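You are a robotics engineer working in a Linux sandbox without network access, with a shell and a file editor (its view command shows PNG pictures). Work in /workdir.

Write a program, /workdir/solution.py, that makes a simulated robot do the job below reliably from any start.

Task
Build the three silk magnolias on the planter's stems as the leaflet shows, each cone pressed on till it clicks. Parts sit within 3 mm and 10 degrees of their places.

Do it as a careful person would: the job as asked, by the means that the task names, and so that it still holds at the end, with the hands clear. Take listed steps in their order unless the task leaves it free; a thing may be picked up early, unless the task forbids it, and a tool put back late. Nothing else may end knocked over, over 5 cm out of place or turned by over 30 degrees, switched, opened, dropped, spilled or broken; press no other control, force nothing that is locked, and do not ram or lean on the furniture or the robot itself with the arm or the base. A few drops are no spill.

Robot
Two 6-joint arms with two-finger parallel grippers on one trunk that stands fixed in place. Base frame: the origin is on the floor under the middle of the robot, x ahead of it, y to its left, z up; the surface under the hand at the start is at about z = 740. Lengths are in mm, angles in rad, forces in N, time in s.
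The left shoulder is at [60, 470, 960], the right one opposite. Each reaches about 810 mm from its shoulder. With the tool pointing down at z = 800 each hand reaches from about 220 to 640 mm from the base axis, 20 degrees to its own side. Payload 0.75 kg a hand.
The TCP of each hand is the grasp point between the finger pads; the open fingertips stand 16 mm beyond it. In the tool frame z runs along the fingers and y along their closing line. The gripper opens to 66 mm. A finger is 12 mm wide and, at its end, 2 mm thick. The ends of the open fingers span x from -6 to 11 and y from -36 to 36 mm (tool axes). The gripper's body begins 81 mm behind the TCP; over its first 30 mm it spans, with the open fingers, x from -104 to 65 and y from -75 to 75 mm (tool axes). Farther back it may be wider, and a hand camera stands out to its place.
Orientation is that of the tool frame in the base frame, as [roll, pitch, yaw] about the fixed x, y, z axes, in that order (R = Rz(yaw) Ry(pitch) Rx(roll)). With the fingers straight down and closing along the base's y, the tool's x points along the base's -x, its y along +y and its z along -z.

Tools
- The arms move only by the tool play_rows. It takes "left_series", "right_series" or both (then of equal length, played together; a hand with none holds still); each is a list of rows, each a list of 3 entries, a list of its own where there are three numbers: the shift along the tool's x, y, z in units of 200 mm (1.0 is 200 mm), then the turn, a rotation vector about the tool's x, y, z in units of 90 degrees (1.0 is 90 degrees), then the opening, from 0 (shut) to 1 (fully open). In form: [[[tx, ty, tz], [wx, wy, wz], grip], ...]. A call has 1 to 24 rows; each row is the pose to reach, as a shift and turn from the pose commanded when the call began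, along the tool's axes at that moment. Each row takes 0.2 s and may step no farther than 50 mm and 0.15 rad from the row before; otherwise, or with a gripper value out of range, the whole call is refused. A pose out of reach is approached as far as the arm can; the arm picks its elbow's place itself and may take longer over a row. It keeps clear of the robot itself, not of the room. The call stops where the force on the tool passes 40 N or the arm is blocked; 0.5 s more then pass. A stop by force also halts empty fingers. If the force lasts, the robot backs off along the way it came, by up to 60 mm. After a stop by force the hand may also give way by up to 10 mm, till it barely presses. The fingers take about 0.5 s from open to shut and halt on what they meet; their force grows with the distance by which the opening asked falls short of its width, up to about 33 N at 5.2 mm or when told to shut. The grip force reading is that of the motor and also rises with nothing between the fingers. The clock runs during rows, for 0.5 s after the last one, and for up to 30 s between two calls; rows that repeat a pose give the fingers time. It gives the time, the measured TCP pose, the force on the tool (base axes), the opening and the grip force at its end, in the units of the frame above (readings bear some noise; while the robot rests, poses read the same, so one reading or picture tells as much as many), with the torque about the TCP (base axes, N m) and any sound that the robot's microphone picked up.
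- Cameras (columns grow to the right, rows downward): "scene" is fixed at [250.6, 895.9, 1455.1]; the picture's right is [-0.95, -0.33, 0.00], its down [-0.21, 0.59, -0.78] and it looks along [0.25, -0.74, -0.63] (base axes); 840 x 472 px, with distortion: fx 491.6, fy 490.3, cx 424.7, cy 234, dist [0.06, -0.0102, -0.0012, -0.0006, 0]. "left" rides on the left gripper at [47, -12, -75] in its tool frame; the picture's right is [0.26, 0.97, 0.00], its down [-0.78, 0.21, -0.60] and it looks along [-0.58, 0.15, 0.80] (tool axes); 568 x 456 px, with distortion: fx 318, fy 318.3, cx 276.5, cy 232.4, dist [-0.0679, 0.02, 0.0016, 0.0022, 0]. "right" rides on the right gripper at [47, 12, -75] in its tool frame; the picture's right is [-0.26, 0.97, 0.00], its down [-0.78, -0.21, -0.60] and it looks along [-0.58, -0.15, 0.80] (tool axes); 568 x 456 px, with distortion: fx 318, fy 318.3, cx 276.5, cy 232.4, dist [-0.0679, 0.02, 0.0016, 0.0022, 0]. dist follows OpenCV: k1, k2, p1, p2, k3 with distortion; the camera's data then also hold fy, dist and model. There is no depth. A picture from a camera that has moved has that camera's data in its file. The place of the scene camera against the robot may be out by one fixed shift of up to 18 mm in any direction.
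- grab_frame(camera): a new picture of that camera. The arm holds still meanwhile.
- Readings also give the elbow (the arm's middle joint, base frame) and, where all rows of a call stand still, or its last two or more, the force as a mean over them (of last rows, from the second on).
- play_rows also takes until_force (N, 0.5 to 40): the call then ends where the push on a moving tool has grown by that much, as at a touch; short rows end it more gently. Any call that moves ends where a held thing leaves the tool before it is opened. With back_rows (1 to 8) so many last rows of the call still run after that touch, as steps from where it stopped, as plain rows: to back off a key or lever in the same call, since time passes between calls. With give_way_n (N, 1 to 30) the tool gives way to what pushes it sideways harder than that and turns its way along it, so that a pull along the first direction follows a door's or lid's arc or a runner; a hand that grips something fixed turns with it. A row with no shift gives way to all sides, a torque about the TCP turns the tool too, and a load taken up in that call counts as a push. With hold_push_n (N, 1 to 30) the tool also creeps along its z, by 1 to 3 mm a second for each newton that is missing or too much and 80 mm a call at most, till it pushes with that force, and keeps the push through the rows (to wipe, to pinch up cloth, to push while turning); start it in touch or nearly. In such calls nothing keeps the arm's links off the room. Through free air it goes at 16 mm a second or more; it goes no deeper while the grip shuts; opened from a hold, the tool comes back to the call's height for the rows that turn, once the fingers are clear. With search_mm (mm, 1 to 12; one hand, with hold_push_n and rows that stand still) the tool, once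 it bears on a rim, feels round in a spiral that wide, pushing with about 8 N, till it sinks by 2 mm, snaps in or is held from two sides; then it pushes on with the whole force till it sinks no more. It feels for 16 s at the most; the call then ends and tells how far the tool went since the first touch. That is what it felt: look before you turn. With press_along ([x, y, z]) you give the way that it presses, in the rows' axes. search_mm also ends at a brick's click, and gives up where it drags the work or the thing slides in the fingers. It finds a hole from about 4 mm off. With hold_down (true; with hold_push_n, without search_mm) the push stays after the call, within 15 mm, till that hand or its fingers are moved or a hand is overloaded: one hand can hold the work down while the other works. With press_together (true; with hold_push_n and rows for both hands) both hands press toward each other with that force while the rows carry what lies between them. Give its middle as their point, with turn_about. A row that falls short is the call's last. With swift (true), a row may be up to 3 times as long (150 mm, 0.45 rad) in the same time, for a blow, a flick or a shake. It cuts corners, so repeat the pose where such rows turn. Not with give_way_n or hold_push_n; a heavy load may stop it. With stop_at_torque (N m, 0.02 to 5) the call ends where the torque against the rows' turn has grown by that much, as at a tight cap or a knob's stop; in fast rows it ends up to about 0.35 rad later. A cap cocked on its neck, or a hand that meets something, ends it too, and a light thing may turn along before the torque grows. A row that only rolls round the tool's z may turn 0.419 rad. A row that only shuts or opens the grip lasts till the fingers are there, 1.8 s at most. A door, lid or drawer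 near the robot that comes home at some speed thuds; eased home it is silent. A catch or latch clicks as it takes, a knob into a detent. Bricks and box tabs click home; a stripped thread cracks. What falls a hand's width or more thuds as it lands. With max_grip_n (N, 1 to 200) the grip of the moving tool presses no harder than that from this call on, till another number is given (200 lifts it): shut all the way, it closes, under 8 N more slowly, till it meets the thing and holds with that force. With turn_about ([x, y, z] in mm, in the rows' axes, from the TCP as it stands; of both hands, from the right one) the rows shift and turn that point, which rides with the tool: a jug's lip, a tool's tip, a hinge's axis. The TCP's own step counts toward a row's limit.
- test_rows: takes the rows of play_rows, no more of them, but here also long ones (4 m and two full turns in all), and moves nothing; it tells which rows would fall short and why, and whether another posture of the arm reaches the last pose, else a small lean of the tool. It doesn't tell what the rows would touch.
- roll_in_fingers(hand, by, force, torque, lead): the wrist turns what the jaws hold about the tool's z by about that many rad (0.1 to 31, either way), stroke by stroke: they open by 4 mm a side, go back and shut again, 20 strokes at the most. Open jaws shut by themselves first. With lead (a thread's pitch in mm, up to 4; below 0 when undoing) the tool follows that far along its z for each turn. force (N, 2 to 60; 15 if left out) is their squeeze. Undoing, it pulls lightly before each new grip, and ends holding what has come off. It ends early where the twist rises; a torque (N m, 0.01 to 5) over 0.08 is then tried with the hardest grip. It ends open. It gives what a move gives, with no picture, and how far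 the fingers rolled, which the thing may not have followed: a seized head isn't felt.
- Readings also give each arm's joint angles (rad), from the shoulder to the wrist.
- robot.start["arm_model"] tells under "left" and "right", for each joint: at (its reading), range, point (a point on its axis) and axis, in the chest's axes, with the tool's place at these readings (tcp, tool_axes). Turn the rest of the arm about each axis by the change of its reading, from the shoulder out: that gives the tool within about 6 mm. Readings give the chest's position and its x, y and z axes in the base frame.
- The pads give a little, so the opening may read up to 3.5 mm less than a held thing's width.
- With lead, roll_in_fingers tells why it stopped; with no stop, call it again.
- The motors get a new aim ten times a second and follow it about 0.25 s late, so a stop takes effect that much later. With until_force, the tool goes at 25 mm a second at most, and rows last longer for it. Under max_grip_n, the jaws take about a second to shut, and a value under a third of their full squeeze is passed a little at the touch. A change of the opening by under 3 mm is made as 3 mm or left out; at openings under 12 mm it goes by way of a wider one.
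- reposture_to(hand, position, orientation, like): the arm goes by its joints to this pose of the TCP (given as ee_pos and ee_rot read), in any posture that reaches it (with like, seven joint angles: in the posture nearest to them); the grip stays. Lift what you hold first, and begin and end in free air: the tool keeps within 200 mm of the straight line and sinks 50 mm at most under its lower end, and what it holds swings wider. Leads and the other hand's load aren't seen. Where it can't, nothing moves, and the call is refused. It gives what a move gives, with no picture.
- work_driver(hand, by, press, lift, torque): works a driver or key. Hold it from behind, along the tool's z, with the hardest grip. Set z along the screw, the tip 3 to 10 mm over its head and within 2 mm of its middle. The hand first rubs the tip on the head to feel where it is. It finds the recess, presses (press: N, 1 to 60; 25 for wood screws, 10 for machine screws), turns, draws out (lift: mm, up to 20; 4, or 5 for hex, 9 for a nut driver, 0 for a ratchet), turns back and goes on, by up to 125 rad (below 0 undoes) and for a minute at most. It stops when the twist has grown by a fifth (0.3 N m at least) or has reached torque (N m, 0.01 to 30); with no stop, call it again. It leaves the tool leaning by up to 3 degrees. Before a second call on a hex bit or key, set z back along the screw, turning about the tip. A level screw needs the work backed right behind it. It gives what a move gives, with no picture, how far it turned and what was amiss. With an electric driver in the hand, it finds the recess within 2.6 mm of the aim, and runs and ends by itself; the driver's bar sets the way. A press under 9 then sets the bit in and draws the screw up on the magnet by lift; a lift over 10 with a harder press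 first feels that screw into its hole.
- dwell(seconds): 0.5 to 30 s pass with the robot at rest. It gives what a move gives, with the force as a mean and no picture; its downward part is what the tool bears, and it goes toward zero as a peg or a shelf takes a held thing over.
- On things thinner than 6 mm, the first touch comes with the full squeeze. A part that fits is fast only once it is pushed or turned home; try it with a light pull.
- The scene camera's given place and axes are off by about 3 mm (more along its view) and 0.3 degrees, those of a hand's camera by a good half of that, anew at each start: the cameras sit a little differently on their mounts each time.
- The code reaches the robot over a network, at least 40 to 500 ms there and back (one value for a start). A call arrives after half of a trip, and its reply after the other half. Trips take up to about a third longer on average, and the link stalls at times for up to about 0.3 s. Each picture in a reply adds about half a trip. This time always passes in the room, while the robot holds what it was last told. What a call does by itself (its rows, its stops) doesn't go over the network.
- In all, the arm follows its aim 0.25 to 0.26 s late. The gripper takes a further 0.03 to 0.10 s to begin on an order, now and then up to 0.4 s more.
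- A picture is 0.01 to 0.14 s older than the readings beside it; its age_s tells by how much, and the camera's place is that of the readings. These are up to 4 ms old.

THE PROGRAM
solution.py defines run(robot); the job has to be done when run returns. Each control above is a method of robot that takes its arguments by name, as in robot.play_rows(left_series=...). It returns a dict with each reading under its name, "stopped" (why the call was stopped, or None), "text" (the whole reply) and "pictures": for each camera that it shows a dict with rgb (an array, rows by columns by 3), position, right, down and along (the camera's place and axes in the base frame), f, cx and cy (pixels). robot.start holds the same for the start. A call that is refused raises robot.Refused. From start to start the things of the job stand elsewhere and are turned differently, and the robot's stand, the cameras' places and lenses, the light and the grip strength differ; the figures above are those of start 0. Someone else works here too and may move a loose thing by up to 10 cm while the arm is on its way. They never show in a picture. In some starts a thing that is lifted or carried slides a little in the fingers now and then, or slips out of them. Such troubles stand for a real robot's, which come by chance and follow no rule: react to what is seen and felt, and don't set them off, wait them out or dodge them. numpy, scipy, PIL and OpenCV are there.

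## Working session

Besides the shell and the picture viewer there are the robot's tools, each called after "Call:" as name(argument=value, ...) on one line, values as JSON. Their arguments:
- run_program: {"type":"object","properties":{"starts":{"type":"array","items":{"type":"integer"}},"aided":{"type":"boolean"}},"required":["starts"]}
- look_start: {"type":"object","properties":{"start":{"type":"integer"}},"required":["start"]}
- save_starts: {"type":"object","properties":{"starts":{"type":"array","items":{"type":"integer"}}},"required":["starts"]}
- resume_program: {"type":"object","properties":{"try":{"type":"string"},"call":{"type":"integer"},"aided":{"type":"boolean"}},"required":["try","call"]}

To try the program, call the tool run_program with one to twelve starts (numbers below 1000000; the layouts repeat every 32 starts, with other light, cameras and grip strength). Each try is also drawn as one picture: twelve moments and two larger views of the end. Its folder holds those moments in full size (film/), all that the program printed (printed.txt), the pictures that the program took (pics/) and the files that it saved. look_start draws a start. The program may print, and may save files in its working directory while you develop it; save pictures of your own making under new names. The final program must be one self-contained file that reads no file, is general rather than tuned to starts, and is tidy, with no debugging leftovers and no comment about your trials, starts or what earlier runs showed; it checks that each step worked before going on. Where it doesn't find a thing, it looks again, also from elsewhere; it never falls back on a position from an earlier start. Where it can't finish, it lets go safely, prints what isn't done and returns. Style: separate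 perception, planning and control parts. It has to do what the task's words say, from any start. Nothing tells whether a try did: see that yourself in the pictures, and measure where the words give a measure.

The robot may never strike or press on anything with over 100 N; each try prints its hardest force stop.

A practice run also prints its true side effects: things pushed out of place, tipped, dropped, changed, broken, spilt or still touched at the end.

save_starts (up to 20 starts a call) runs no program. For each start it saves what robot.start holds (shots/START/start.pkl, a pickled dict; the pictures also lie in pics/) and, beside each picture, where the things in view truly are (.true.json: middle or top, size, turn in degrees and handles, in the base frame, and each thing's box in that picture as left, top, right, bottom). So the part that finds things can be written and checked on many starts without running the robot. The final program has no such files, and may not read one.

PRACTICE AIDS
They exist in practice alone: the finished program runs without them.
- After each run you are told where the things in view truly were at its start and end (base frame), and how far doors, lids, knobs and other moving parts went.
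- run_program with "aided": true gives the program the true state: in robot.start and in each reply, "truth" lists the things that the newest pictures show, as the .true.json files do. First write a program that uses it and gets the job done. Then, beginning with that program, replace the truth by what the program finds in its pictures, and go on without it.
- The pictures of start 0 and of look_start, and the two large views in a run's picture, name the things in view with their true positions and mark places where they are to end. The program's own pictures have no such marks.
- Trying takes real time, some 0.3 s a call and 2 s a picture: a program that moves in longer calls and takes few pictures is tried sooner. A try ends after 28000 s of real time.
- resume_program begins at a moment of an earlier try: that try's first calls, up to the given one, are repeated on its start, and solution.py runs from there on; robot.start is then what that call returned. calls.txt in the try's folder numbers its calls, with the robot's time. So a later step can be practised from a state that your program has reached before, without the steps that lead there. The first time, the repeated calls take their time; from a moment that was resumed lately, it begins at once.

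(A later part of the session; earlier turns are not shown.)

```bash
cd /workdir; cat src/62_hand.py src/70_job.py
```

```text
# =============================================================================
# Control: what a hand does with the parts
# =============================================================================

class PinLost(Trouble):
    """A pin isn't where it was measured."""


class Hand:
    """The steps of the work, for one arm; each checks its outcome and raises Trouble if that is amiss."""

    PIN_GAP = 3.0                   # between a held part and the pin while they are lined up
    TURN_TOLERANCE = deg(4)
    PRESSES = range(4, 33, 4)       # N, on a cone

    def __init__(self, arm, scene):
        self.arm, self.scene = arm, scene
        self.move = self.hold = None
        self.clear_height = 0.0     # to which the tool must rise straight up before it goes elsewhere
        self.pin_errors = {}        # by stem: how far this arm has found the pin from where it was expected

    @property
    def held(self):
        return self.hold.part_at(*self.arm.pose)

    def tip(self, stem):
        return self.scene.planter.tip(stem) + self.pin_errors.get(stem, 0.0)

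    def carry_out(self, move):
        self.move = move
        if move.stem is not None and move.part.kind is CONE:
            self.sight_pin(move)
        self.take(move)
        if move.stem is None:
            self.lay(move.goal)
        elif move.part.kind is CONE:
            self.press_on(move.stem, move.goal)
        else:
            self.thread(move.stem, move.goal)

    # ---- moving about

    def approach(self, position, axes, narrowest):
        """Brings the empty hand to a pose, with the fingers as wide open as there is room for."""
        goal, room = self.arm.posture(position, axes), Room(self.scene)
        roomy = [width for width in (50.0, 38.0) if room.clearance(self.arm.mount.chain, goal[None], width)[0] > 4]
        self.arm.travel(room, goal, max([narrowest, *roomy]))

    def withdraw(self):
        """Lifts the hand straight out from among the things."""
        position, axes = self.arm.pose
        if position[2] < self.clear_height - 5:
            self.arm.slide(np.r_[position[:2], self.clear_height], axes, free=False)
        self.clear_height = 0.0

    def park(self):
        self.withdraw()
        goal = lookout(self.arm.side, *REST)
        if abs(self.arm.q - goal).max() > 0.15:
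            self.arm.travel(Room(self.scene), goal, FULL_OPENING)

    # ---- on the table

    def take(self, move):
        arm, part = self.arm, move.part
        opening = opening_for(part.kind)
        position, axes = grasp_pose(part, move.azimuth, move.tilt)
        self.approach(position + UP * HOVER, axes, opening)
        self.confirm(part)
        position, axes = grasp_pose(part, move.azimuth, move.tilt)
        self.clear_height = position[2] + HOVER
        arm.slide(position + UP * 14, axes, opening=opening)
        arm.slide(position, axes, step=5, free=False)
        arm.trim(PAD, position + axes @ PAD, 1.2, 1.2, 3)
        arm.grip(0.0)
        if not self.grips(part.kind):
            arm.grip(opening)
            raise Trouble(f"the fingers missed the {part}")
        self.scene.loose.remove(part)
        self.hold = Hold.of(part, *arm.pose).centred()
        self.withdraw()
        self.inspect()

    def confirm(self, part):
        """Measures a part afresh from just over it."""
        view, known = self.arm.look(), len(self.scene.loose)
        found = refind(view, part)
        if found is None:
            self.scene.forget(part)
            raise Trouble(f"the {part} isn't where it was")
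        shift, twist = found.middle - part.middle, wrap(found.yaw - part.yaw)
        part.origin, part.axes = found.origin, found.axes
        self.scene.forget_gone(view, but=part)
        if np.linalg.norm(shift) > 5 or abs(twist) > deg(15) or len(self.scene.loose) < known:
            self.move = None
            raise Trouble(f"the {part} or its neighbours lie otherwise than planned")

    def grips(self, kind):
        return kind.width - 4.5 < self.arm.width < kind.width + 2.5

    def inspect(self):
        """Measures how the part sits in the fingers; returns the picture."""
        part = self.hold.part
        if not self.grips(part.kind):
            raise Trouble(f"the {part} has slipped")
        view = self.arm.look()
        hold = fit_hold(view, self.hold)
        if hold is None:
            raise Trouble(f"the {part} doesn't sit well in the fingers")
        self.hold = hold
        if part.kind.lobes:
            twist, match = find_turn([view], hold.part_at(*view.hand))
            if match > 0.3:
                self.hold = replace(hold, axes=hold.axes @ rot_z(twist))
        return view

    def carry(self, origin, axes):
        """Brings the held part through the air to a pose."""
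        goal = self.arm.posture(*self.hold.hand_pose(origin, axes))
        self.arm.travel(Room(self.scene), goal, load=self.hold.balls())

    def lay(self, goal):
        arm, part = self.arm, self.hold.part
        self.carry(goal.origin + UP * HOVER, goal.axes)
        self.clear_height = arm.pose[0][2]
        arm.slide(*self.hold.hand_pose(goal.origin + UP * 10, goal.axes))
        self.lower(goal.origin, goal.axes)
        laid = Part.lying(part.kind, part.pink, self.held.middle, self.held.yaw)
        self.release()
        self.scene.loose.append(replace(laid, relays=part.relays + 1))
        self.withdraw()

    def lower(self, origin, axes):
        """Lowers the held part till it rests at its place; returns how far above that it stays."""
        for beyond in (1.0, 3.5, 6.0):
            self.arm.slide(*self.hold.hand_pose(origin - UP * beyond, axes), step=5, free=False)
            if self.held.origin[2] < origin[2] + 1:
                break
        return self.held.origin[2] - origin[2]

    def release(self):
        kind, self.hold = self.hold.part.kind, None
        self.arm.grip(opening_for(kind))

    # ---- on the stems

    def sight_pin(self, move):
        """Measures a pin with the empty hand, from where the cone will be held over it."""
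        hold = Hold.of(move.part, *grasp_pose(move.part, move.azimuth, move.tilt))
        self.approach(*hold.hand_pose(self.tip(move.stem) + UP * PIN_HOVER, move.goal.axes), 38.0)
        tip = find_pin_over_stamens(self.arm.look(), self.tip(move.stem))
        if tip is None:
            raise PinLost("a pin doesn't show in its stamen ring")
        self.pin_errors[move.stem] = tip - self.scene.planter.tip(move.stem)

    def line_up(self, tip, axes):
        target = tip + UP * self.PIN_GAP
        position, tool = self.hold.hand_pose(target, axes)
        if np.linalg.norm(position - self.arm.pose[0]) > 3.5:
            self.arm.slide(position, tool, step=5, free=False)
        self.arm.trim(self.hold.origin, target, 0.6, 1.4, 5)

    def aim(self, stem, axes):
        """Lines the held part's hole up with the pin that shows through it."""
        for _ in range(3):
            self.line_up(self.tip(stem), axes)
            below = self.held.origin - UP * self.PIN_GAP
            seen = find_pin_through_hole(self.arm.look(), np.r_[below[:2], self.tip(stem)[2]])
            if seen is None:
                return False
            self.pin_errors[stem] = seen - self.scene.planter.tip(stem)
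            if np.linalg.norm((seen - self.held.origin)[:2]) < 0.9:
                break
        return True

    def enter(self, stem, axes):
        """Sets the held part's hole over the pin's tip, feeling round a little if it won't go on."""
        self.carry(self.tip(stem) + UP * PIN_HOVER, axes)
        self.clear_height = self.arm.pose[0][2]
        self.inspect()
        if self.hold.part.kind is not CONE and not self.aim(stem, axes) and not self.scene.planter.confirmed:
            raise PinLost("a pin doesn't show through the hole")
        for offset in (np.zeros(3), *circle(5) * 1.6):
            self.line_up(self.tip(stem) + offset, axes)
            for depth in (self.PIN_GAP + 6, 4):
                self.arm.sink(depth)
                if self.held.origin[2] < self.tip(stem)[2] - 4:
                    return
            self.arm.slide(*self.hold.hand_pose(self.tip(stem) + UP * 8, axes), step=5, free=False)
            self.inspect()
        raise PinLost(f"the {self.hold.part} won't go onto the pin")

    def thread(self, stem, goal):
        self.enter(stem, goal.axes)
        seat = np.r_[self.tip(stem)[:2], goal.origin[2]]
        if self.lower(seat, goal.axes) > 4.5:
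            raise Trouble(f"the {goal} sticks on the pin")
        before, placed, hold = self.arm.look(), self.held, self.hold
        self.release()
        self.scene.planter.layers[stem] += 1
        self.scene.planter.confirmed = False
        if goal.kind.lobes:
            self.straighten(hold, before, seat, goal)
        self.withdraw()

    def straighten(self, hold, before, seat, goal):
        """Sees whether the leaves or petals spun as they were let go, and turns them back."""
        arm, period = self.arm, 2 * np.pi / goal.kind.lobes
        for _ in range(4):
            placed = hold.part_at(*before.hand)
            error = wrap(placed.yaw + find_release_turn(before, arm.look(), placed) - goal.yaw, period)
            if abs(error) < self.TURN_TOLERANCE:
                return
            position, axes = arm.pose
            hold = Hold.of(Part(goal.kind, goal.pink, seat, rot_z(goal.yaw + error)), position, axes)

            def swung(angle):
                return seat + rot_z(angle) @ (position - seat), rot_z(angle) @ axes

            def ease(start):
                q = np.array([arm.mount.chain.inverse(*swung(angle)) for angle in (start, start - error)])
                gap = Room(self.scene, without_stem=self.move.stem).clearance(arm.mount.chain, np.nan_to_num(q), arm.width)
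                return min(joint_margin(q).min() / 0.02, gap.min()) - 5 * abs(start)

            start = max((0.0, error / 2, error), key=ease)
            if start:
                arm.slide(*swung(start), step=6, free=False)
            arm.grip(0.0)
            hold = Hold.of(Part(goal.kind, goal.pink, seat, rot_z(goal.yaw + error)), *arm.pose)
            self.hold = hold
            arm.slide(*hold.hand_pose(seat + UP * 3, goal.axes), step=4, free=False)
            self.lower(seat, goal.axes)
            before = arm.look()
            self.release()

    def press_on(self, stem, goal):
        """Sets the cone on the pin and presses ever harder till it clicks."""
        arm = self.arm
        self.enter(stem, goal.axes)
        arm.heard.clear()
        try:
            for force in self.PRESSES:
                arm.push(-UP * force)
                if "snap" in "".join(arm.heard):
                    break
            arm.push(np.zeros(3))
        except Stopped:
            pass
        if "snap" not in "".join(arm.heard):
            raise Trouble("the cone didn't click")
        self.scene.planter.layers[stem] += 1
        self.scene.planter.confirmed = False
        self.release()
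        self.withdraw()

    # ---- the planter

    def shift(self, shift):
        """Takes most of the planter's weight by its middle pin, and slides it."""
        arm, planter = self.arm, self.scene.planter
        start = planter.tip(0) - UP * Shift.DEPTH
        end = Planter(shift.pose).tip(0) - UP * Shift.DEPTH
        axes = rot_z(shift.pose[2] - planter.pose[2]) @ shift.axes
        position = start - shift.axes @ PAD
        self.move = None
        self.approach(position + UP * Shift.HOVER, shift.axes, 20.0)
        self.clear_height = position[2] + Shift.HOVER
        arm.slide(position, shift.axes, step=6, opening=20.0)
        arm.trim(PAD, start, 1.0, 2.0, 3)
        arm.grip(0.0)
        try:
            if not 3 < arm.width < 8:
                raise PinLost("the fingers missed the middle pin")
            for force in (5.5, 11.0):
                arm.push(UP * force)
            arm.slide(end - axes @ PAD, axes, step=4, free=False)
            short = (end - arm.pose[0] - arm.pose[1] @ PAD) * [1, 1, 0]
            arm.slide(end + 1.5 * short / max(np.linalg.norm(short) / 12, 1) - axes @ PAD, axes, step=4, free=False)
            position, axes = arm.pose
            arm.slide(np.r_[position[:2], (end - axes @ PAD)[2]], axes, free=False)
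            for force in (5.5, 0.0):
                arm.push(UP * force)
        finally:
            arm.grip(20.0)
        planter.pose = np.r_[(arm.pose[0] + arm.pose[1] @ PAD)[:2], shift.pose[2]]
        self.withdraw()


# =============================================================================
# Control: the job
# =============================================================================

class Job:
    MOST_TROUBLES = 25
    MOST_STEPS = 70
    MOST_SHIFTS = 4

    def __init__(self, robot):
        self.scene = Scene()
        self.arms = {side: Arm(robot, side) for side in SIDES}
        self.hands = {side: Hand(arm, self.scene) for side, arm in self.arms.items()}
        self.lookouts = None
        self.planter_in_doubt = False
        self.shifts = 0

    @property
    def chains(self):
        return {side: arm.mount.chain for side, arm in self.arms.items()}

    def use(self, side):
        """The hand that is to work; the other one is parked."""
        for other in SIDES:
            if other != side:
                self.hands[other].park()
        return self.hands[side]

    # ---- looking

    def survey(self):
        """Looks over the table with each hand, calibrates the arms, and finds the planter and the parts."""
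        views = {}
        for side, arm in self.arms.items():
            arm.anchor()
            arm.glide([lookout(side, *REST)], 1.5, FULL_OPENING)
        for side, arm in self.arms.items():
            views[side] = []
            for values in SURVEY:
                arm.glide([lookout(side, *values)], 1.2)
                views[side].append(arm.look())
            arm.glide([lookout(side, 400, 25, 1080, -120, -25), lookout(side, *REST)], 1.5)
            balance_colours(arm.mount, views[side])
        sightings = Sightings(views["left"] + views["right"])
        calibrate([arm.mount for arm in self.arms.values()], sightings)
        self.lookouts = Lookouts({side: views[side][0] for side in SIDES})
        self.scene.planter = find_planter(sightings.views)
        if self.scene.planter is None:
            raise Trouble("the planter is not to be seen")
        for view in sightings.views:
            self.scene.ground.add_view(view, self.scene.planter)
        self.scene.note_parts(sightings.parts())
        self.seek_parts(sightings)

    def look_at(self, points, weights, eyes):
        """Takes the picture that shows most of the points, from none of the places in `eyes`."""
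        side, posture, seen, eye = self.lookouts.best(self.scene, points, weights, eyes)
        eyes.append(eye)
        self.use(side).withdraw()
        self.arms[side].travel(Room(self.scene), posture, FULL_OPENING)
        view = self.arms[side].look()
        self.scene.ground.add_view(view, self.scene.planter)
        self.scene.forget_gone(view)
        return view, seen

    def seek_parts(self, sightings, pictures=10):
        """Looks where the table has been seen least, till no part is missing."""
        ground, eyes = self.scene.ground, []
        for _ in range(pictures):
            for place in sightings.unconfirmed(self.scene.loose):
                ground.doubt(place, 20, 40.0)
            if not self.scene.missing():
                return
            points, weights = ground.wanted_points()
            sightings.add(self.look_at(points, weights, eyes)[0])
            self.scene.note_parts(sightings.parts())

    def measure_planter(self):
        """Measures the planter afresh, with all that lies round it."""
        scene, eyes, sightings = self.scene, [], Sightings()
        points = scene.planter.foot + level_grid((-180, -75), (181, 76), 30.0, Planter.SOIL[2]).reshape(-1, 3) @ scene.planter.axes.T
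        weights = np.ones(len(points))
        for count in range(10):
            view, seen = self.look_at(points, weights, eyes)
            weights[seen] *= 0.5
            sightings.add(view)
            planter = find_planter(sightings.views, scene.planter) if count >= 3 else None
            if planter:
                scene.planter = replace(planter, confirmed=True)
                scene.note_parts(sightings.parts())
                for hand in self.hands.values():
                    hand.pin_errors.clear()
                self.planter_in_doubt = False
                return
        raise Trouble("the planter is not to be seen")

    # ---- working

    def work(self):
        troubles, known_missing = 0, self.scene.missing()
        for _ in range(self.MOST_STEPS):
            hand = None
            try:
                self.recover()
                if self.planter_in_doubt:
                    self.measure_planter()
                if self.scene.missing() - known_missing:
                    self.seek_parts(Sightings())
                known_missing = self.scene.missing()
                step = Strategy(self.scene, self.chains).next_step(self.shifts < self.MOST_SHIFTS)
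                if step is None:
                    return
                hand = self.use(step.side)
                if isinstance(step, Shift):
                    self.shifts += 1
                    self.planter_in_doubt = True
                    hand.shift(step)
                else:
                    hand.carry_out(step)
            except Trouble as trouble:
                print(trouble)
                troubles += 1
                self.planter_in_doubt |= isinstance(trouble, PinLost)
                if hand and hand.move:
                    hand.move.part.mishaps.append(hand.move)
                if troubles > self.MOST_TROUBLES:
                    return

    def recover(self):
        """Frees the hands after a step that went wrong: whatever they still hold is laid down."""
        for hand in self.hands.values():
            if hand.hold and hand.arm.width < hand.hold.part.kind.width - 6:
                self.scene.ground.doubt(hand.held.middle, 150, 10.0)
                hand.release()
            hand.withdraw()
            if hand.hold:
                move = Planner(self.scene, self.chains).set_down(hand.move)
                if move is None:
                    raise Trouble(f"there is no place to lay the {hand.hold.part}")
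                hand.lay(move.goal)

    def finish(self):
        self.recover()
        for hand in self.hands.values():
            hand.park()
        for stem in STEMS:
            wanted = self.scene.planter.wanted(stem)
            if wanted:
                print(f"Not done: stem {stem + 2} still lacks:", ", ".join(map(str, wanted)))


def run(robot):
    job = Job(robot)
    job.survey()
    job.work()
    job.finish()
```

```bash
cd /workdir; cat exp/rec.py; cat dev.py
```

```text
import pickle as _pickle, traceback as _tb
np.set_printoptions(precision=2,suppress=True,linewidth=200)
class Rec:
    """dev only: logs every call"""
    def __init__(s,robot): s._r=robot; s.start=robot.start; s.Refused=robot.Refused; s.log=[('start',{},s.strip(robot.start))]; s.truth=None
    def strip(s,d): return {**d,'pictures':{c:{k:v for k,v in p.items() if k!='rgb'} for c,p in d.get('pictures',{}).items()}}
    def __getattr__(s,name):
        f=getattr(s._r,name)
        def g(**k):
            try: d=f(**k)
            except s.Refused as e: s.log.append((name,k,{'refused':str(e)})); raise
            s.log.append((name,k,s.strip(d)))
            if name=='grab_frame': s.truth=d.get('truth')
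            else: s.t=d.get('t')
            if d.get('stopped') or d.get('heard'): note('EVENT',d.get('stopped'),d.get('heard'))
            return d
        return g
    def dump(s): _pickle.dump(s.log,open('log.pkl','wb'))
_R=None; _J=None; _S={}
def note(*a): open('notes.txt','a').write('%d %.0f '%(len(_R.log)-1,getattr(_R,'t',0) or 0)+' '.join(map(str,a))+'\n')
def _wrap(owner,name,after=None,before=None):
    g=globals(); f=g[name] if owner is None else getattr(owner,name)
    def w(*a,**k):
        if before: before(*a,**k)
        r=f(*a,**k)
        if after: after(r,*a,**k)
        return r
    g.__setitem__(name,w) if owner is None else setattr(owner,name,w)
def _near(p):
    T=[t for t in (_R.truth or []) if p.kind.name in t['name']]
    if not T: return ''
    t=min(T,key=lambda t:np.linalg.norm(t['centre']-p.middle))
    return 'TRUE d%s yaw%.0f tilt%s'%(np.round(t['centre']-p.middle),np.degrees(wrap(deg(t['yaw'])-p.yaw,2*np.pi/(p.kind.lobes or 1))),t['tilt'])
def _state():
    _S[len(_R.log)-1]=dict(errors={s:a.mount.errors.copy() for s,a in _J.arms.items()},planter=(_J.scene.planter.pose.copy(),dict(_J.scene.planter.layers)),loose=[(p.kind.name,p.pink,p.origin,p.axes) for p in _J.scene.loose],wood=np.packbits(_J.scene.ground.wood),known=np.packbits(_J.scene.ground.known))
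_H={}
def _fh(r,v,h):
    _H[len(_R.log)-1]=(h.part.kind.name,h.part.pink,h.origin,h.axes)
    note('  hold',None if r is None else (np.round(r.origin+r.axes[:,2]*r.part.kind.hub/2-h.origin-h.axes[:,2]*h.part.kind.hub/2,1),'%.1f'%np.degrees(log_rot(r.axes@h.axes.T)[1])),'w',_J.arms[v.mount.side].width,_near((r or h).part_at(*v.hand)))
_wrap(None,'fit_hold',_fh)
_wrap(None,'refind',lambda r,v,p:note('  refind',r and (np.round(r.middle-p.middle,1)[:2],'%.0f'%np.degrees(wrap(r.yaw-p.yaw))),_near(r or p)))
_wrap(None,'find_pin_through_hole',lambda r,v,e:note('  pin',None if r is None else np.round(r-e,1)[:2]))
_wrap(None,'find_pin_over_stamens',lambda r,v,e:note('  pinS',None if r is None else np.round(r-e,1)[:2]))
_wrap(None,'find_release_turn',lambda r,b,a,p:note('  turn %.0f'%np.degrees(r),'spin %.0f (%.2f)'%(np.degrees(find_spin(b,a,p)[0]),find_spin(b,a,p)[1]),'colour %.0f (%.2f)'%(np.degrees(find_turn([a],p)[0]),find_turn([a],p)[1]),_near(p)))
_wrap(None,'calibrate',lambda r,*a:note('calibrated',len(r),np.percentile(r,[50,90])))
_wrap(None,'find_planter',lambda r,v,b=None:note('planter',len(v),r and r.pose,r and r.fit(v).found,r and '%.2f'%r.fit(v).share,[(t['centre'],t['yaw'],t['tilt']) for t in _R.truth or [] if t['name']=='stem planter']))
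_wrap(Hand,'carry_out',None,lambda h,m:(_state(),note('MOVE',m.part,np.round(m.part.middle[:2]),m.side,np.degrees([m.azimuth,m.tilt]),'->',m.stem if m.stem is not None else np.round(m.goal.middle[:2]),'%.1f'%m.cost)))
_wrap(Hand,'shift',lambda r,h,s:note('  shifted',h.scene.planter.pose),lambda h,s:(_state(),note('SHIFT',s.side,h.scene.planter.pose,s.pose)))
_wrap(Hand,'lower',lambda r,h,o,a:note('  lower',np.round(h.held.origin-o,1)))
_wrap(Hand,'enter',lambda r,h,s,a:note('  entered',np.round(h.held.origin-h.tip(s),1),'pinerr',h.pin_errors.get(s)))
_wrap(Arm,'sink',lambda r,a,d:note('  sink',np.round(_J.hands[a.side].held.origin-_J.hands[a.side].tip(_J.hands[a.side].move.stem),1)))
_wrap(Arm,'push',lambda r,a,f:note('  push',f[2],np.round(a.pose[0]+a.pose[1]@PAD,1),a.reply[a.side+'_wrist_force']))
_wrap(Job,'look_at',lambda r,j,*a:note('look',r[0].mount.side,np.round(r[0].camera.origin),'missing',[(k.name,p,n) for (k,p),n in j.scene.missing().items()]))
_print=print
def print(*a): note('PRINT',*a); _print(len(_R.log)-1,*a)
def _job(r,j,robot):
    global _J; _J=j
_wrap(Job,'__init__',_job)
_run=run
def run(robot):
    global _R
    _R=Rec(robot)
    try: _run(_R); note('END')
    except Exception: note('CRASH',_tb.format_exc()); raise
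    finally: _R.dump(); _pickle.dump((_S,_H),open('state.pkl','wb'))
import glob,pickle,json,sys,time
exec(''.join(open(f).read() for f in sorted(glob.glob('/workdir/src/*.py'))))
np.set_printoptions(precision=2,suppress=True,linewidth=200)
def start(s): return pickle.load(open(f'/workdir/shots/{s%32}/start.pkl','rb'))
def truth(s):
    T={}
    for c in ('scene','left','right'):
        for t in json.load(open(f'/workdir/shots/{s%32}/pics/000_{c}.true.json'))['things']: T[(t['name'],tuple(t['centre']))]=t
    return list(T.values())
def save(name,rgb): cv2.imwrite('/workdir/v/'+name+'.png',np.ascontiguousarray(rgb[...,::-1] if rgb.ndim==3 else rgb))
def tile(ims,cols):
    ims=[np.dstack([i]*3) if i.ndim==2 else i for i in ims]
    H=max(i.shape[0] for i in ims);W=max(i.shape[1] for i in ims)
    ims=[cv2.copyMakeBorder(i.astype(np.uint8),0,H-i.shape[0],0,W-i.shape[1],0) for i in ims]
    while len(ims)%cols: ims.append(np.zeros_like(ims[0]))
    return np.vstack([np.hstack(ims[i:i+cols]) for i in range(0,len(ims),cols)])
def load(run):
    L=pickle.load(open(glob.glob(f'/workdir/runs/{run}/log.pkl')[0],'rb')); M={s:Mount(s,L[0][2]) for s in SIDES}; V=[]
    for i,(n,k,d) in enumerate(L):
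        if n in('play_rows','start','reposture_to','dwell'): last=d
        if n=='grab_frame' and k['camera']!='scene':
            s=k['camera']; M[s].compare(d['pictures'][s],*read_pose(last,s)); V.append(View(d['pictures'][s],M[s],last[s+'_grip_width'])); V[-1].last=last; V[-1].index=i; V[-1].truth=d.get('truth')
    for v in V: v.locate()
    for s in SIDES: balance_colours(M[s],[v for v in V if v.mount.side==s][:9])
    return L,M,V
def show_logs(x): return np.clip(np.exp(np.nan_to_num(x))-6,0,255).astype(np.uint8)
import os
def calibrated(run,redo=False):
    f=f'/workdir/cache/{run}.pkl'; os.makedirs('/workdir/cache',exist_ok=True)
    L,M,V=load(run)
    if os.path.exists(f) and not redo:
        E,hs=pickle.load(open(f,'rb'))
        for s in SIDES: M[s].errors=E[s]
        for v in V: v.locate()
        K={k.name:k for k in (LEAF,WIDE,NARROW,STAMEN)}; H=[Hole(V[i],p,K[k],pk) for i,p,k,pk in hs]
        return L,M,V,group_holes(H,6)
    H=[h for v in V[:18] for h in find_holes(v)]
    for gate,tol in ((45,12),(35,6),(25,3),(12,1.5),(8,0.7),(6,0.4)):
        G=group_holes(H,gate); r=adjust([M[s] for s in SIDES],G,tol)
        for v in V: v.locate()
    print(run,'resid',np.percentile(r,[50,90,99]))
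    pickle.dump(({s:M[s].errors for s in SIDES},[(V.index(h.view),h.pixel,h.kind.name,h.pink) for h in H]),open(f,'wb'))
    return L,M,V,G
def align(G,s):
    """rigid 2D transform truth->map"""
    T=[t for t in truth(s) if 'ring' in t['name'] or 'leaf ' in t['name']]
    P=np.array([np.mean([h.place[:2] for h in g],0) for g in G if len(g)>2]); TP=np.array([min(T,key=lambda t:np.linalg.norm(p-t['centre'][:2]))['centre'][:2] for p in P])
    ok=np.linalg.norm(P-TP,axis=1)<20; P,TP=P[ok],TP[ok]
    a,b=TP-TP.mean(0),P-P.mean(0); ang=np.arctan2((a[:,0]*b[:,1]-a[:,1]*b[:,0]).sum(),(a*b).sum()); R=rot_z(ang)[:2,:2]
    f=lambda p:(np.array(p)[...,:2]-TP.mean(0))@R.T+P.mean(0)
    return f,ang,(f(TP)-P).std()
```

```bash
cd /workdir; ls runs | tail -8; cat runs/015_start7/notes.txt | cut -c1-200
```

```text
013_start7
014_start11
014_start2
014_start26
015_start1
015_start21
015_start25
015_start7
42 61 calibrated 66 [0.12 0.3 ]
42 61 planter 18 [512.85  29.91   0.42] 1166 0.87 [([518.0, 29.0, 847.0], -156.0, 0)]
44 74 look left [ 467.  558. 1136.] missing [('narrow petal ring', False, 1)]
46 78 look left [ 634.  587. 1079.] missing [('narrow petal ring', False, 1)]
48 82 look left [ 386.  538. 1076.] missing [('narrow petal ring', False, 1)]
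51 91 look right [ 623. -304. 1079.] missing [('narrow petal ring', False, 1)]
54 100 look left [ 564.  576. 1137.] missing [('narrow petal ring', False, 1)]
56 106 look left [ 308.  315. 1073.] missing [('narrow petal ring', False, 1)]
59 113 look right [ 298. -246. 1076.] missing [('narrow petal ring', False, 1)]
61 118 look right [ 541. -339. 1075.] missing [('narrow petal ring', False, 1)]
64 126 look left [ 631.  424. 1079.] missing [('narrow petal ring', False, 1)]
66 132 look left [ 394.  457. 1075.] missing [('narrow petal ring', False, 1)]
67 137 MOVE cone [460. -99.] right [175.  -5.] -> [ 545. -250.] 5.0
69 141   refind (array([ 0.1, -0.3]), '-2') TRUE d[ 6. -0.  0.] yaw3 tilt92
76 150   hold (array([ 3.4, -0.1,  0.4]), '-0.4') w 14.6 TRUE d[ 6. -1.  0.] yaw-67 tilt92
80 161   lower [-1.1 -0.3 -0.8]
82 164 MOVE leaf pair [ 601. -149.] right [ 5. 25.] -> -1 0.6
84 169   refind (array([-0.3, -0.2]), '0') TRUE d[ 5. -1.  0.] yaw-1 tilt0
90 177   hold (array([-0.8,  0.3, -0.5]), '-0.2') w 12.9 TRUE d[ 5. -1.  0.] yaw-1 tilt1
92 181   hold (array([ 0.3,  0.1, -0.4]), '-0.1') w 12.9 TRUE d[ 6.  0. -0.] yaw-0 tilt0
99 188   pin [-0.6 -0. ]
105 195   sink [-0.5  0.2 -6.7]
105 195   entered [-0.5  0.2 -6.7] pinerr [-0.73 -0.33  0.  ]
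106 198   lower [ 1.1  0.2 -0.1]
109 200   turn 0 spin 0 (0.79) colour 0 (0.91) TRUE d[6. 0. 0.] yaw-0 tilt0
111 207 MOVE leaf pair [580. 244.] left [105.  35.] -> 1 1.5
113 210   refind (array([ 0.1, -0.1]), '0') TRUE d[ 7. -1.  0.] yaw0 tilt0
121 220   hold (array([ 0.6,  0.5, -0.7]), '0.7') w 12.0 TRUE d[ 7. -1.  0.] yaw-1 tilt2
124 231   hold (array([-0. , -0. , -0.1]), '-0.5') w 12.0 TRUE d[ 6. -0. -1.] yaw1 tilt1
127 234   pin [-0.8 -1.4]
133 239   pin [-1.   0.2]
136 243   sink [-0.9  0.5 -2.4]
137 245   sink [-0.5  0.4 -7. ]
137 245   entered [-0.5  0.4 -7. ] pinerr [-0.68 -0.91  0.  ]
139 249   lower [ 0.  -0.6  0.1]
142 251   turn 0 spin 0 (0.43) colour 0 (0.97) TRUE d[ 7. -0. -0.] yaw1 tilt0
144 258 MOVE leaf pair [ 668. -240.] right [10. 35.] -> 0 2.0
146 262   refind (array([-0.6, -0.1]), '0') TRUE d[ 5. -2.  0.] yaw0 tilt0
152 270   hold (array([ 0.4,  0.3, -0.2]), '-0.0') w 12.7 TRUE d[ 5. -1. -0.] yaw-1 tilt2
155 277   hold (array([ 0.1,  0. , -0.2]), '-0.1') w 12.7 TRUE d[ 7. -1. -0.] yaw-2 tilt1
160 282   pin [-0.2 -0.2]
161 284   sink [  0.1  -0.3 -12.3]
161 284   entered [  0.1  -0.3 -12.3] pinerr [-0.49  0.32  0.  ]
162 287   lower [ 1.2 -0.  -0.4]
165 289   turn 0 spin 0 (0.72) colour -2 (0.87) TRUE d[ 5. -1.  1.] yaw-2 tilt0
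167 297 MOVE wide petal ring [315. 452.] left [185.  25.] -> -1 0.4
169 299   refind (array([0.1, 0. ]), '0') TRUE d[ 9. -0.  5.] yaw-0 tilt0
175 307   hold (array([-0.6,  0.3, -0. ]), '-0.1') w 12.9 TRUE d[9. 0. 6.] yaw-1 tilt0
178 315   hold (array([-0.1,  0. ,  0.3]), '-0.1') w 12.7 TRUE d[5. 1. 5.] yaw-5 tilt0
185 322   pin [-0.2  0.4]
187 325   sink [-1.   1.2 -2.6]
188 327   sink [-1.   1.  -2.7]
190 328   hold (array([-0. ,  0. ,  0.1]), '0.2') w 12.7 TRUE d[5. 1. 6.] yaw-2 tilt0
194 333   sink [ 0.2  0.6 -5.9]
194 333   entered [ 0.2  0.6 -5.9] pinerr [-0.7  -0.61  0.  ]
196 338   lower [ 0.7 -0.9 -0.6]
199 339   turn 0 spin 0 (0.49) colour 1 (0.70) TRUE d[5. 2. 6.] yaw-2 tilt2
200 341 MOVE wide petal ring [671. 434.] left [345.  35.] -> 1 1.5
203 350   refind (array([ 0. , -1.2]), '0') TRUE d[9. 1. 5.] yaw-0 tilt0
211 360   hold (array([0.1, 0.5, 0.2]), '0.4') w 12.2 TRUE d[9. 1. 5.] yaw0 tilt0
214 367   hold (array([-0. , -0. ,  0.1]), '0.0') w 12.2 TRUE d[7. 1. 6.] yaw-1 tilt0
221 374   pin [ 0.4 -0.6]
228 382   sink [ 0.9 -0.5  2.1]
229 384   sink [ 1.5 -0.3 -0.5]
231 385   hold (array([-0.,  0., -0.]), '0.0') w 12.1 TRUE d[7. 1. 6.] yaw-0 tilt0
238 394   sink [ 0.9  0.9 -2.3]
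239 395   sink [ 0.9  0.4 -3.7]
241 397   hold (array([-0. , -0. ,  0.1]), '0.2') w 12.1 TRUE d[8. 1. 5.] yaw-1 tilt1
248 406   sink [0.9 1.7 2.1]
249 407   sink [-0.   2.1  0.2]
251 409   hold (array([ 0. ,  0. , -0.1]), '0.2') w 12.1 TRUE d[8. 0. 6.] yaw-0 tilt1
253 412   sink [-1.4  0.6 -1.8]
254 414   sink [-1.3  1.1 -2.4]
256 415   hold (array([ 0., -0., -0.]), '0.3') w 12.1 TRUE d[7. 1. 6.] yaw-1 tilt1
263 424   sink [-3.1 -1.4 -0.6]
264 425   sink [-2.6 -1.7 -0.6]
266 427   hold (array([-0., -0., -0.]), '-0.2') w 12.1 TRUE d[8. 1. 5.] yaw-1 tilt1
273 435   sink [-1.7 -0.1 -1.4]
274 436   sink [-0.9  0.6 -1.7]
276 438   hold (array([ 0., -0.,  0.]), '0.2') w 12.1 TRUE d[8. 1. 5.] yaw-2 tilt1
276 438 PRINT the wide petal ring won't go onto the pin
281 451   lower [0.4 0.4 0.8]
285 457 look left [ 388.  155. 1054.] missing [('narrow petal ring', False, 1)]
288 464 look right [ 418. -164. 1057.] missing [('narrow petal ring', False, 1)]
291 472 look left [ 499.  216. 1076.] missing [('narrow petal ring', False, 1)]
294 479 look right [ 399. -110. 1137.] missing [('narrow petal ring', False, 1)]
294 479 planter 4 [512.24  30.19   0.42] 261 0.80 [([518.0, 29.0, 847.0], -156.0, 0)]
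295 484 MOVE wide petal ring [560. 410.] left [345.  35.] -> 1 1.5
297 488   refind (array([0.5, 0.3]), '-2') TRUE d[ 9. -2.  5.] yaw-1 tilt0
305 498   hold (array([ 0.3,  0.4, -0.2]), '0.2') w 12.3 TRUE d[ 9. -1.  5.] yaw-2 tilt1
308 505   hold (array([-0. ,  0. , -0.1]), '-0.5') w 12.3 TRUE d[8. 1. 6.] yaw-0 tilt1
315 512   pin [-1.  -1.4]
321 517   pin [-0.4  0.2]
322 519   sink [ 1.3 -0.4  2.5]
323 521   sink [ 0.6 -1.2  3. ]
325 522   hold (array([ 0.,  0., -0.]), '0.2') w 12.2 TRUE d[8. 0. 5.] yaw-2 tilt1
331 530   sink [ 1.5 -0.4 -1.5]
332 531   sink [ 1.1  0.2 -1.9]
334 533   hold (array([-0.1, -0. ,  0.1]), '-0.1') w 12.2 TRUE d[8. 1. 5.] yaw-0 tilt1
341 541   sink [ 1.6  2.1 -0.2]
342 543   sink [ 2.1  1.8 -0.1]
344 544   hold (array([ 0.1,  0. , -0.1]), '-0.2') w 12.2 TRUE d[8. 0. 6.] yaw-0 tilt1
350 551   sink [1.1 1.6 9.5]
351 553   sink [-0.5  2.1  9.4]
353 554   hold (array([-0. ,  0. ,  0.1]), '0.4') w 12.2 TRUE d[8. 0. 6.] yaw-2 tilt1
357 559   sink [-2.3 -0.3 -1. ]
358 561   sink [-1.4 -0.4 -1.4]
360 562   hold (array([ 0. , -0. , -0.1]), '-0.2') w 12.2 TRUE d[8. 1. 6.] yaw-2 tilt0
367 571   sink [ 1.  -1.8  2.4]
368 572   sink [ 0.8 -1.3 -1.3]
370 574   hold (array([-0.1,  0. ,  0.1]), '-0.1') w 12.2 TRUE d[8. 1. 6.] yaw-1 tilt1
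370 574 PRINT the wide petal ring won't go onto the pin
375 588   lower [ 0.3 -0.3  0.2]
379 594 look left [ 387.  154. 1053.] missing [('narrow petal ring', False, 1)]
382 602 look right [ 418. -163. 1056.] missing [('narrow petal ring', False, 1)]
385 609 look left [ 498.  215. 1077.] missing [('narrow petal ring', False, 1)]
388 617 look right [ 399. -111. 1138.] missing [('narrow petal ring', False, 1)]
388 617 planter 4 [512.54  30.14   0.42] 254 0.78 [([518.0, 29.0, 847.0], -156.0, 0)]
389 621 MOVE wide petal ring [545. 410.] left [345.  35.] -> 1 1.5
391 624   refind (array([0.1, 0. ]), '-1') TRUE d[ 6. -1.  5.] yaw-0 tilt0
399 634   hold (array([ 0.7,  0.3, -0.4]), '0.5') w 12.3 TRUE d[ 6. -1.  5.] yaw-1 tilt0
402 643   hold (array([-0.1,  0. , -0. ]), '-0.7') w 12.3 TRUE d[7. 1. 6.] yaw-1 tilt0
404 645   pin [ 0.2 -1.6]
410 651   pin [-0.6  0.2]
411 653   sink [1.  0.7 0.4]
412 654   sink [-0.   1.   1.2]
414 656   hold (array([ 0.1,  0. , -0.1]), '0.2') w 12.3 TRUE d[8. 1. 6.] yaw-0 tilt1
421 664   sink [ 2.5 -0.5  4.5]
422 666   sink [ 2.3 -0.2  6. ]
424 667   hold (array([-0. ,  0. ,  0.1]), '0.1') w 12.2 TRUE d[8. 1. 6.] yaw1 tilt0
431 675   sink [2.3 0.9 2.5]
432 677   sink [0.6 1.1 3.5]
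434 678   hold (array([ 0. ,  0. , -0.1]), '0.0') w 12.2 TRUE d[8. 1. 5.] yaw-2 tilt1
438 683   sink [-1.   1.4 -1.5]
439 685   sink [-0.5  1.2  1.9]
441 686   hold (array([ 0., -0.,  0.]), '0.0') w 12.2 TRUE d[8. 0. 6.] yaw-0 tilt0
448 695   sink [-1.2 -0.3 -2.1]
449 697   sink [-1.  -0.3 -2.5]
451 698   hold (array([-0.,  0., -0.]), '0.1') w 12.2 TRUE d[8. 1. 5.] yaw-1 tilt0
457 706   sink [ 0.2 -0.6 -3.5]
458 707   sink [ 0.2 -1.1 -0.9]
460 709   hold (array([ 0.,  0., -0.]), '-0.0') w 12.2 TRUE d[8. 1. 5.] yaw-1 tilt1
460 709 PRINT the wide petal ring won't go onto the pin
466 724   lower [1.5 0.1 0.1]
470 730 look left [ 388.  154. 1055.] missing [('narrow petal ring', False, 1)]
473 738 look right [ 418. -163. 1056.] missing [('narrow petal ring', False, 1)]
476 745 look left [ 499.  216. 1076.] missing [('narrow petal ring', False, 1)]
479 753 look right [ 400. -111. 1137.] missing [('narrow petal ring', False, 1)]
479 753 planter 4 [512.21  30.26   0.42] 268 0.81 [([518.0, 29.0, 847.0], -156.0, 0)]
480 758 MOVE wide petal ring [546. 410.] left [345.  35.] -> 1 1.5
482 761   refind (array([-0.2, -0. ]), '-2') TRUE d[ 6. -1.  5.] yaw-0 tilt0
490 771   hold (array([ 0.8,  0.3, -0.3]), '0.4') w 12.3 TRUE d[ 6. -1.  5.] yaw-0 tilt0
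493 780   hold (array([-0. , -0. , -0.1]), '-0.2') w 12.3 TRUE d[8. 0. 5.] yaw-1 tilt1
500 787   pin [ 0.4 -2.6]
502 788   pin [ 0.2 -0.8]
507 794   sink [-0.1  0.3 -2. ]
508 796   sink [-0.1  0.3 -5.9]
508 796   entered [-0.1  0.3 -5.9] pinerr [-0.3  -1.43  0.  ]
509 798   lower [-0.3  0.   0.9]
512 800   turn 0 spin 0 (0.55) colour 1 (0.59) TRUE d[8. 0. 4.] yaw-1 tilt0
513 802 MOVE pink wide petal ring [373. 309.] left [150.  25.] -> 0 0.4
515 808   refind (array([-0. , -0.1]), '0') TRUE d[ 8. -2.  5.] yaw-0 tilt0
521 816   hold (array([-0.1,  0.2, -0.3]), '0.2') w 12.3 TRUE d[ 8. -2.  5.] yaw-0 tilt0
524 823   hold (array([-0.7,  0.1,  0.5]), '-0.0') w 12.3 TRUE d[7. 2. 5.] yaw3 tilt0
531 830   pin [-1.4 -0.6]
533 832   pin [-0. -0.]
535 834   sink [-0.6  0.4 -2.8]
536 836   sink [ 0.2  0.3 -6.3]
536 836   entered [ 0.2  0.3 -6.3] pinerr [-0.58 -1.11  0.  ]
537 839   lower [-0.  -0.6  0.1]
540 840   turn 0 spin 0 (0.66) colour 1 (0.68) TRUE d[6. 1. 5.] yaw-0 tilt0
542 847 MOVE narrow petal ring [300.  95.] right [35. 25.] -> -1 0.6
545 854   refind (array([-0.3, -0.2]), '0') TRUE d[ 5. -1. 10.] yaw-1 tilt0
550 861   hold (array([-0.2,  0.4,  0.4]), '-0.1') w 12.2 TRUE d[ 6. -0. 11.] yaw-1 tilt1
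552 865   hold (array([-0.2, -0.1,  0.4]), '-0.1') w 12.2 TRUE d[ 5. -1. 10.] yaw-0 tilt1
559 872   pin [ 0.4 -0.2]
560 874   sink [-0.  -1.1 -7.8]
560 874   entered [-0.  -1.1 -7.8] pinerr [-0.2   0.06  0.  ]
561 876   lower [ 0.4  0.2 -0.7]
564 878   turn -1 spin -1 (0.51) colour 1 (0.54) TRUE d[ 5. -2. 11.] yaw-1 tilt2
565 880 MOVE pink narrow petal ring [ 333. -129.] right [160.  35.] -> 0 1.5
567 886   refind (array([0.2, 0.2]), '0') TRUE d[ 3. -0. 10.] yaw-1 tilt0
572 893   hold (array([-0.3,  0.4, -0.6]), '0.2') w 12.2 TRUE d[ 2.  0. 10.] yaw-1 tilt1
575 900   hold (array([-0.5, -0.1,  0.5]), '-0.1') w 12.1 TRUE d[ 6.  0. 11.] yaw-1 tilt0
577 902   pin [ 0.6 -0.2]
583 909   sink [-0.3  0.3 -6.3]
583 909   entered [-0.3  0.3 -6.3] pinerr [ 0.37 -0.21  0.  ]
584 912   lower [ 0.7  0.1 -0.3]
587 913   turn 1 spin 1 (0.41) colour -1 (0.61) TRUE d[ 5. -0. 10.] yaw-1 tilt1
589 920 MOVE stamen ring [297. 201.] left [130.  25.] -> -1 0.4
591 923   refind (array([0.1, 0.2]), '0') TRUE d[ 6. -0.  0.] yaw156 tilt0
597 931   hold (array([-0. ,  0.3, -0.4]), '-0.5') w 21.4 TRUE d[ 6.  0. -1.] yaw155 tilt1
600 938   hold (array([-0.1, -0. , -0. ]), '0.4') w 21.4 TRUE d[ 7.  0. -1.] yaw155 tilt2
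603 941   pin [-0.  -1.2]
606 944   pin [0.2 0.2]
607 945   sink [-0.6  1.  -2.3]
608 947   sink [-0.5  1.  -2.2]
610 949   hold (array([-0. ,  0. ,  0.1]), '0.1') w 21.4 TRUE d[ 6.  0. -1.] yaw155 tilt1
617 957   sink [ 1.  -0.4 -2.4]
618 959   sink [ 1.1 -0.7 -2.7]
620 960   hold (array([ 0. , -0. , -0.1]), '-0.1') w 21.4 TRUE d[ 6.  1. -1.] yaw155 tilt1
623 965   sink [-0.5  0.7 -3.7]
624 966   sink [-0.2  0.7 -4.8]
624 966   entered [-0.2  0.7 -4.8] pinerr [-0.24 -0.93  0.  ]
627 971   lower [ 1.5 -2.5  3.9]
630 974 MOVE stamen ring [271.   8.] left [25. 25.] -> 0 0.6
632 978   refind (array([-0.7, -0.5]), '0') TRUE d[6. 1. 0.] yaw25 tilt0
633 980 PRINT the left arm was stopped: out of reach
634 981 MOVE stamen ring [270.   7.] left [ 5. 25.] -> 0 0.7
636 983   refind (array([0.1, 0. ]), '0') TRUE d[6. 1. 0.] yaw25 tilt0
637 985 PRINT the left arm was stopped: out of reach
638 986 MOVE stamen ring [270.   7.] left [345.  25.] -> 0 0.7
640 988   refind (array([ 0.2, -0.2]), '0') TRUE d[6. 1. 0.] yaw25 tilt0
641 990 PRINT the left arm was stopped: out of reach
642 991 MOVE stamen ring [270.   7.] left [325.  25.] -> 0 0.8
644 994   refind (array([0.2, 0.2]), '0') TRUE d[6. 1. 0.] yaw25 tilt0
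645 995 PRINT the left arm was stopped: out of reach
646 996 MOVE stamen ring [270.   7.] left [65. 25.] -> 0 0.8
648 1001   refind (array([-0.2,  0.5]), '0') TRUE d[6. 0. 0.] yaw25 tilt0
656 1011   hold (array([ 1.7,  0.2, -0.2]), '1.0') w 22.8 TRUE d[ 6.  1. -1.] yaw26 tilt0
659 1021   hold (array([ 0. ,  0.1, -0.1]), '-0.3') w 22.8 TRUE d[ 6.  0. -1.] yaw27 tilt0
665 1028   pin [ 0.4 -0.2]
666 1029   sink [-0.1 -0.  -2.6]
667 1031   sink [ 0.2 -0.2 -1.8]
669 1032   hold (array([ 0.,  0., -0.]), '0.1') w 22.8 TRUE d[ 7.  0. -0.] yaw26 tilt1
676 1041   sink [-0.5  1.9 -9.1]
676 1041   entered [-0.5  1.9 -9.1] pinerr [-0.38 -1.23  0.  ]
678 1044   lower [0.5 0.1 0.8]
682 1052 MOVE cone [ 460. -248.] right [  0. -35.] -> -1 5.1
684 1056   pinS [ 0.1 -0.2]
686 1061   refind (array([ 0.7, -0.1]), '2') TRUE d[ 4. -0.  0.] yaw-3 tilt92
694 1071   hold (array([-0.6,  0.2, -0.5]), '-1.6') w 14.8 TRUE d[ 4. -1. -1.] yaw63 tilt92
696 1076   hold (array([-1. , -0.3,  2.9]), '-2.5') w 14.7 TRUE d[3. 0. 3.] yaw177 tilt3
703 1085   sink [ 1.5 -1.1 -8.8]
703 1085   entered [ 1.5 -1.1 -8.8] pinerr [-0.08 -0.17  0.  ]
704 1086   push -4.0 [396.7 -20.  912.8] [1.3, 4.8, 5.5]
705 1088   push -8.0 [396.8 -20.  912.4] [-1.4, -7.4, 8.1]
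706 1089   push -12.0 [397.  -19.9 912.4] [1.8, 4.8, 11.0]
707 1090   push -16.0 [397.  -19.9 911.9] [-0.1, -4.6, 12.8]
708 1091 EVENT None snap
708 1091   push -20.0 [397.1 -19.5 911.2] [2.7, 1.9, 17.4]
709 1092   push 0.0 [397.  -19.6 911.4] [1.6, 1.8, 1.8]
711 1095 MOVE cone [ 466. -161.] right [0. 0.] -> [ 500. -175.] 7.1
713 1101   refind None TRUE d[ 5. -1.  0.] yaw-1 tilt92
713 1101 PRINT the cone isn't where it was
715 1106 look right [ 474. -205. 1076.] missing [('narrow petal ring', False, 1), ('cone', False, 1)]
717 1111 look right [ 401. -234. 1079.] missing [('narrow petal ring', False, 1), ('cone', False, 1)]
719 1117 look right [ 432.  -99. 1077.] missing [('narrow petal ring', False, 1)]
721 1125 look right [ 548. -170. 1076.] missing [('narrow petal ring', False, 1)]
723 1130 look right [ 336. -176. 1077.] missing [('narrow petal ring', False, 1)]
725 1134 look right [ 454. -367. 1075.] missing [('narrow petal ring', False, 1)]
727 1140 look right [ 519. -210. 1135.] missing [('narrow petal ring', False, 1)]
729 1148 look right [ 297.   -2. 1076.] missing [('narrow petal ring', False, 1)]
732 1157 look left [ 272.   76. 1075.] missing [('narrow petal ring', False, 1)]
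735 1166 look right [ 216.   32. 1077.] missing [('narrow petal ring', False, 1)]
735 1166 MOVE cone [ 543. -249.] right [180.   0.] -> [ 560. -235.] 11.4
738 1175   refind (array([ 0.3, -0.1]), '0') TRUE d[ 4. -1. -1.] yaw-86 tilt92
743 1182   hold (array([-0.5,  0.3,  0.1]), '-0.2') w 13.7 TRUE d[ 4. -1.  0.] yaw-86 tilt91
747 1192   lower [2.5 1.6 0.2]
749 1196 MOVE cone [ 562. -233.] right [  0. -40.] -> 0 3.0
752 1205   pinS [-0.  -0.1]
754 1209   refind (array([0.9, 1.1]), '-0') TRUE d[ 5. -2. -1.] yaw-85 tilt92
762 1219   hold (array([-0.9,  0.3, -0.2]), '-0.2') w 13.9 TRUE d[ 4. -2. -1.] yaw-84 tilt92
764 1224   hold (array([ 1.1, -0.3, -0.2]), '8.2') w 13.9 TRUE d[ 6. -2. -1.] yaw19 tilt1
771 1233   sink [ 0.5  1.6 -4.3]
771 1233   entered [ 0.5  1.6 -4.3] pinerr [ 0.36 -0.35  0.  ]
772 1234   push -4.0 [511.6  28.4 959. ] [-1.4, -1.4, 4.0]
773 1235   push -8.0 [511.7  28.2 958.4] [-4.8, -4.5, 5.7]
774 1237   push -12.0 [511.7  28.1 957.8] [0.9, 1.0, 10.8]
775 1238   push -16.0 [511.6  28.3 956.1] [3.9, 3.6, 14.1]
776 1239 EVENT None snap
776 1239   push -20.0 [511.5  28.1 956.1] [10.0, 8.7, 17.8]
777 1240   push 0.0 [511.4  28.2 956.4] [5.2, 2.9, 5.8]
780 1248 PRINT Not done: stem 3 still lacks: narrow petal ring, stamen ring, cone
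780 1248 END
```

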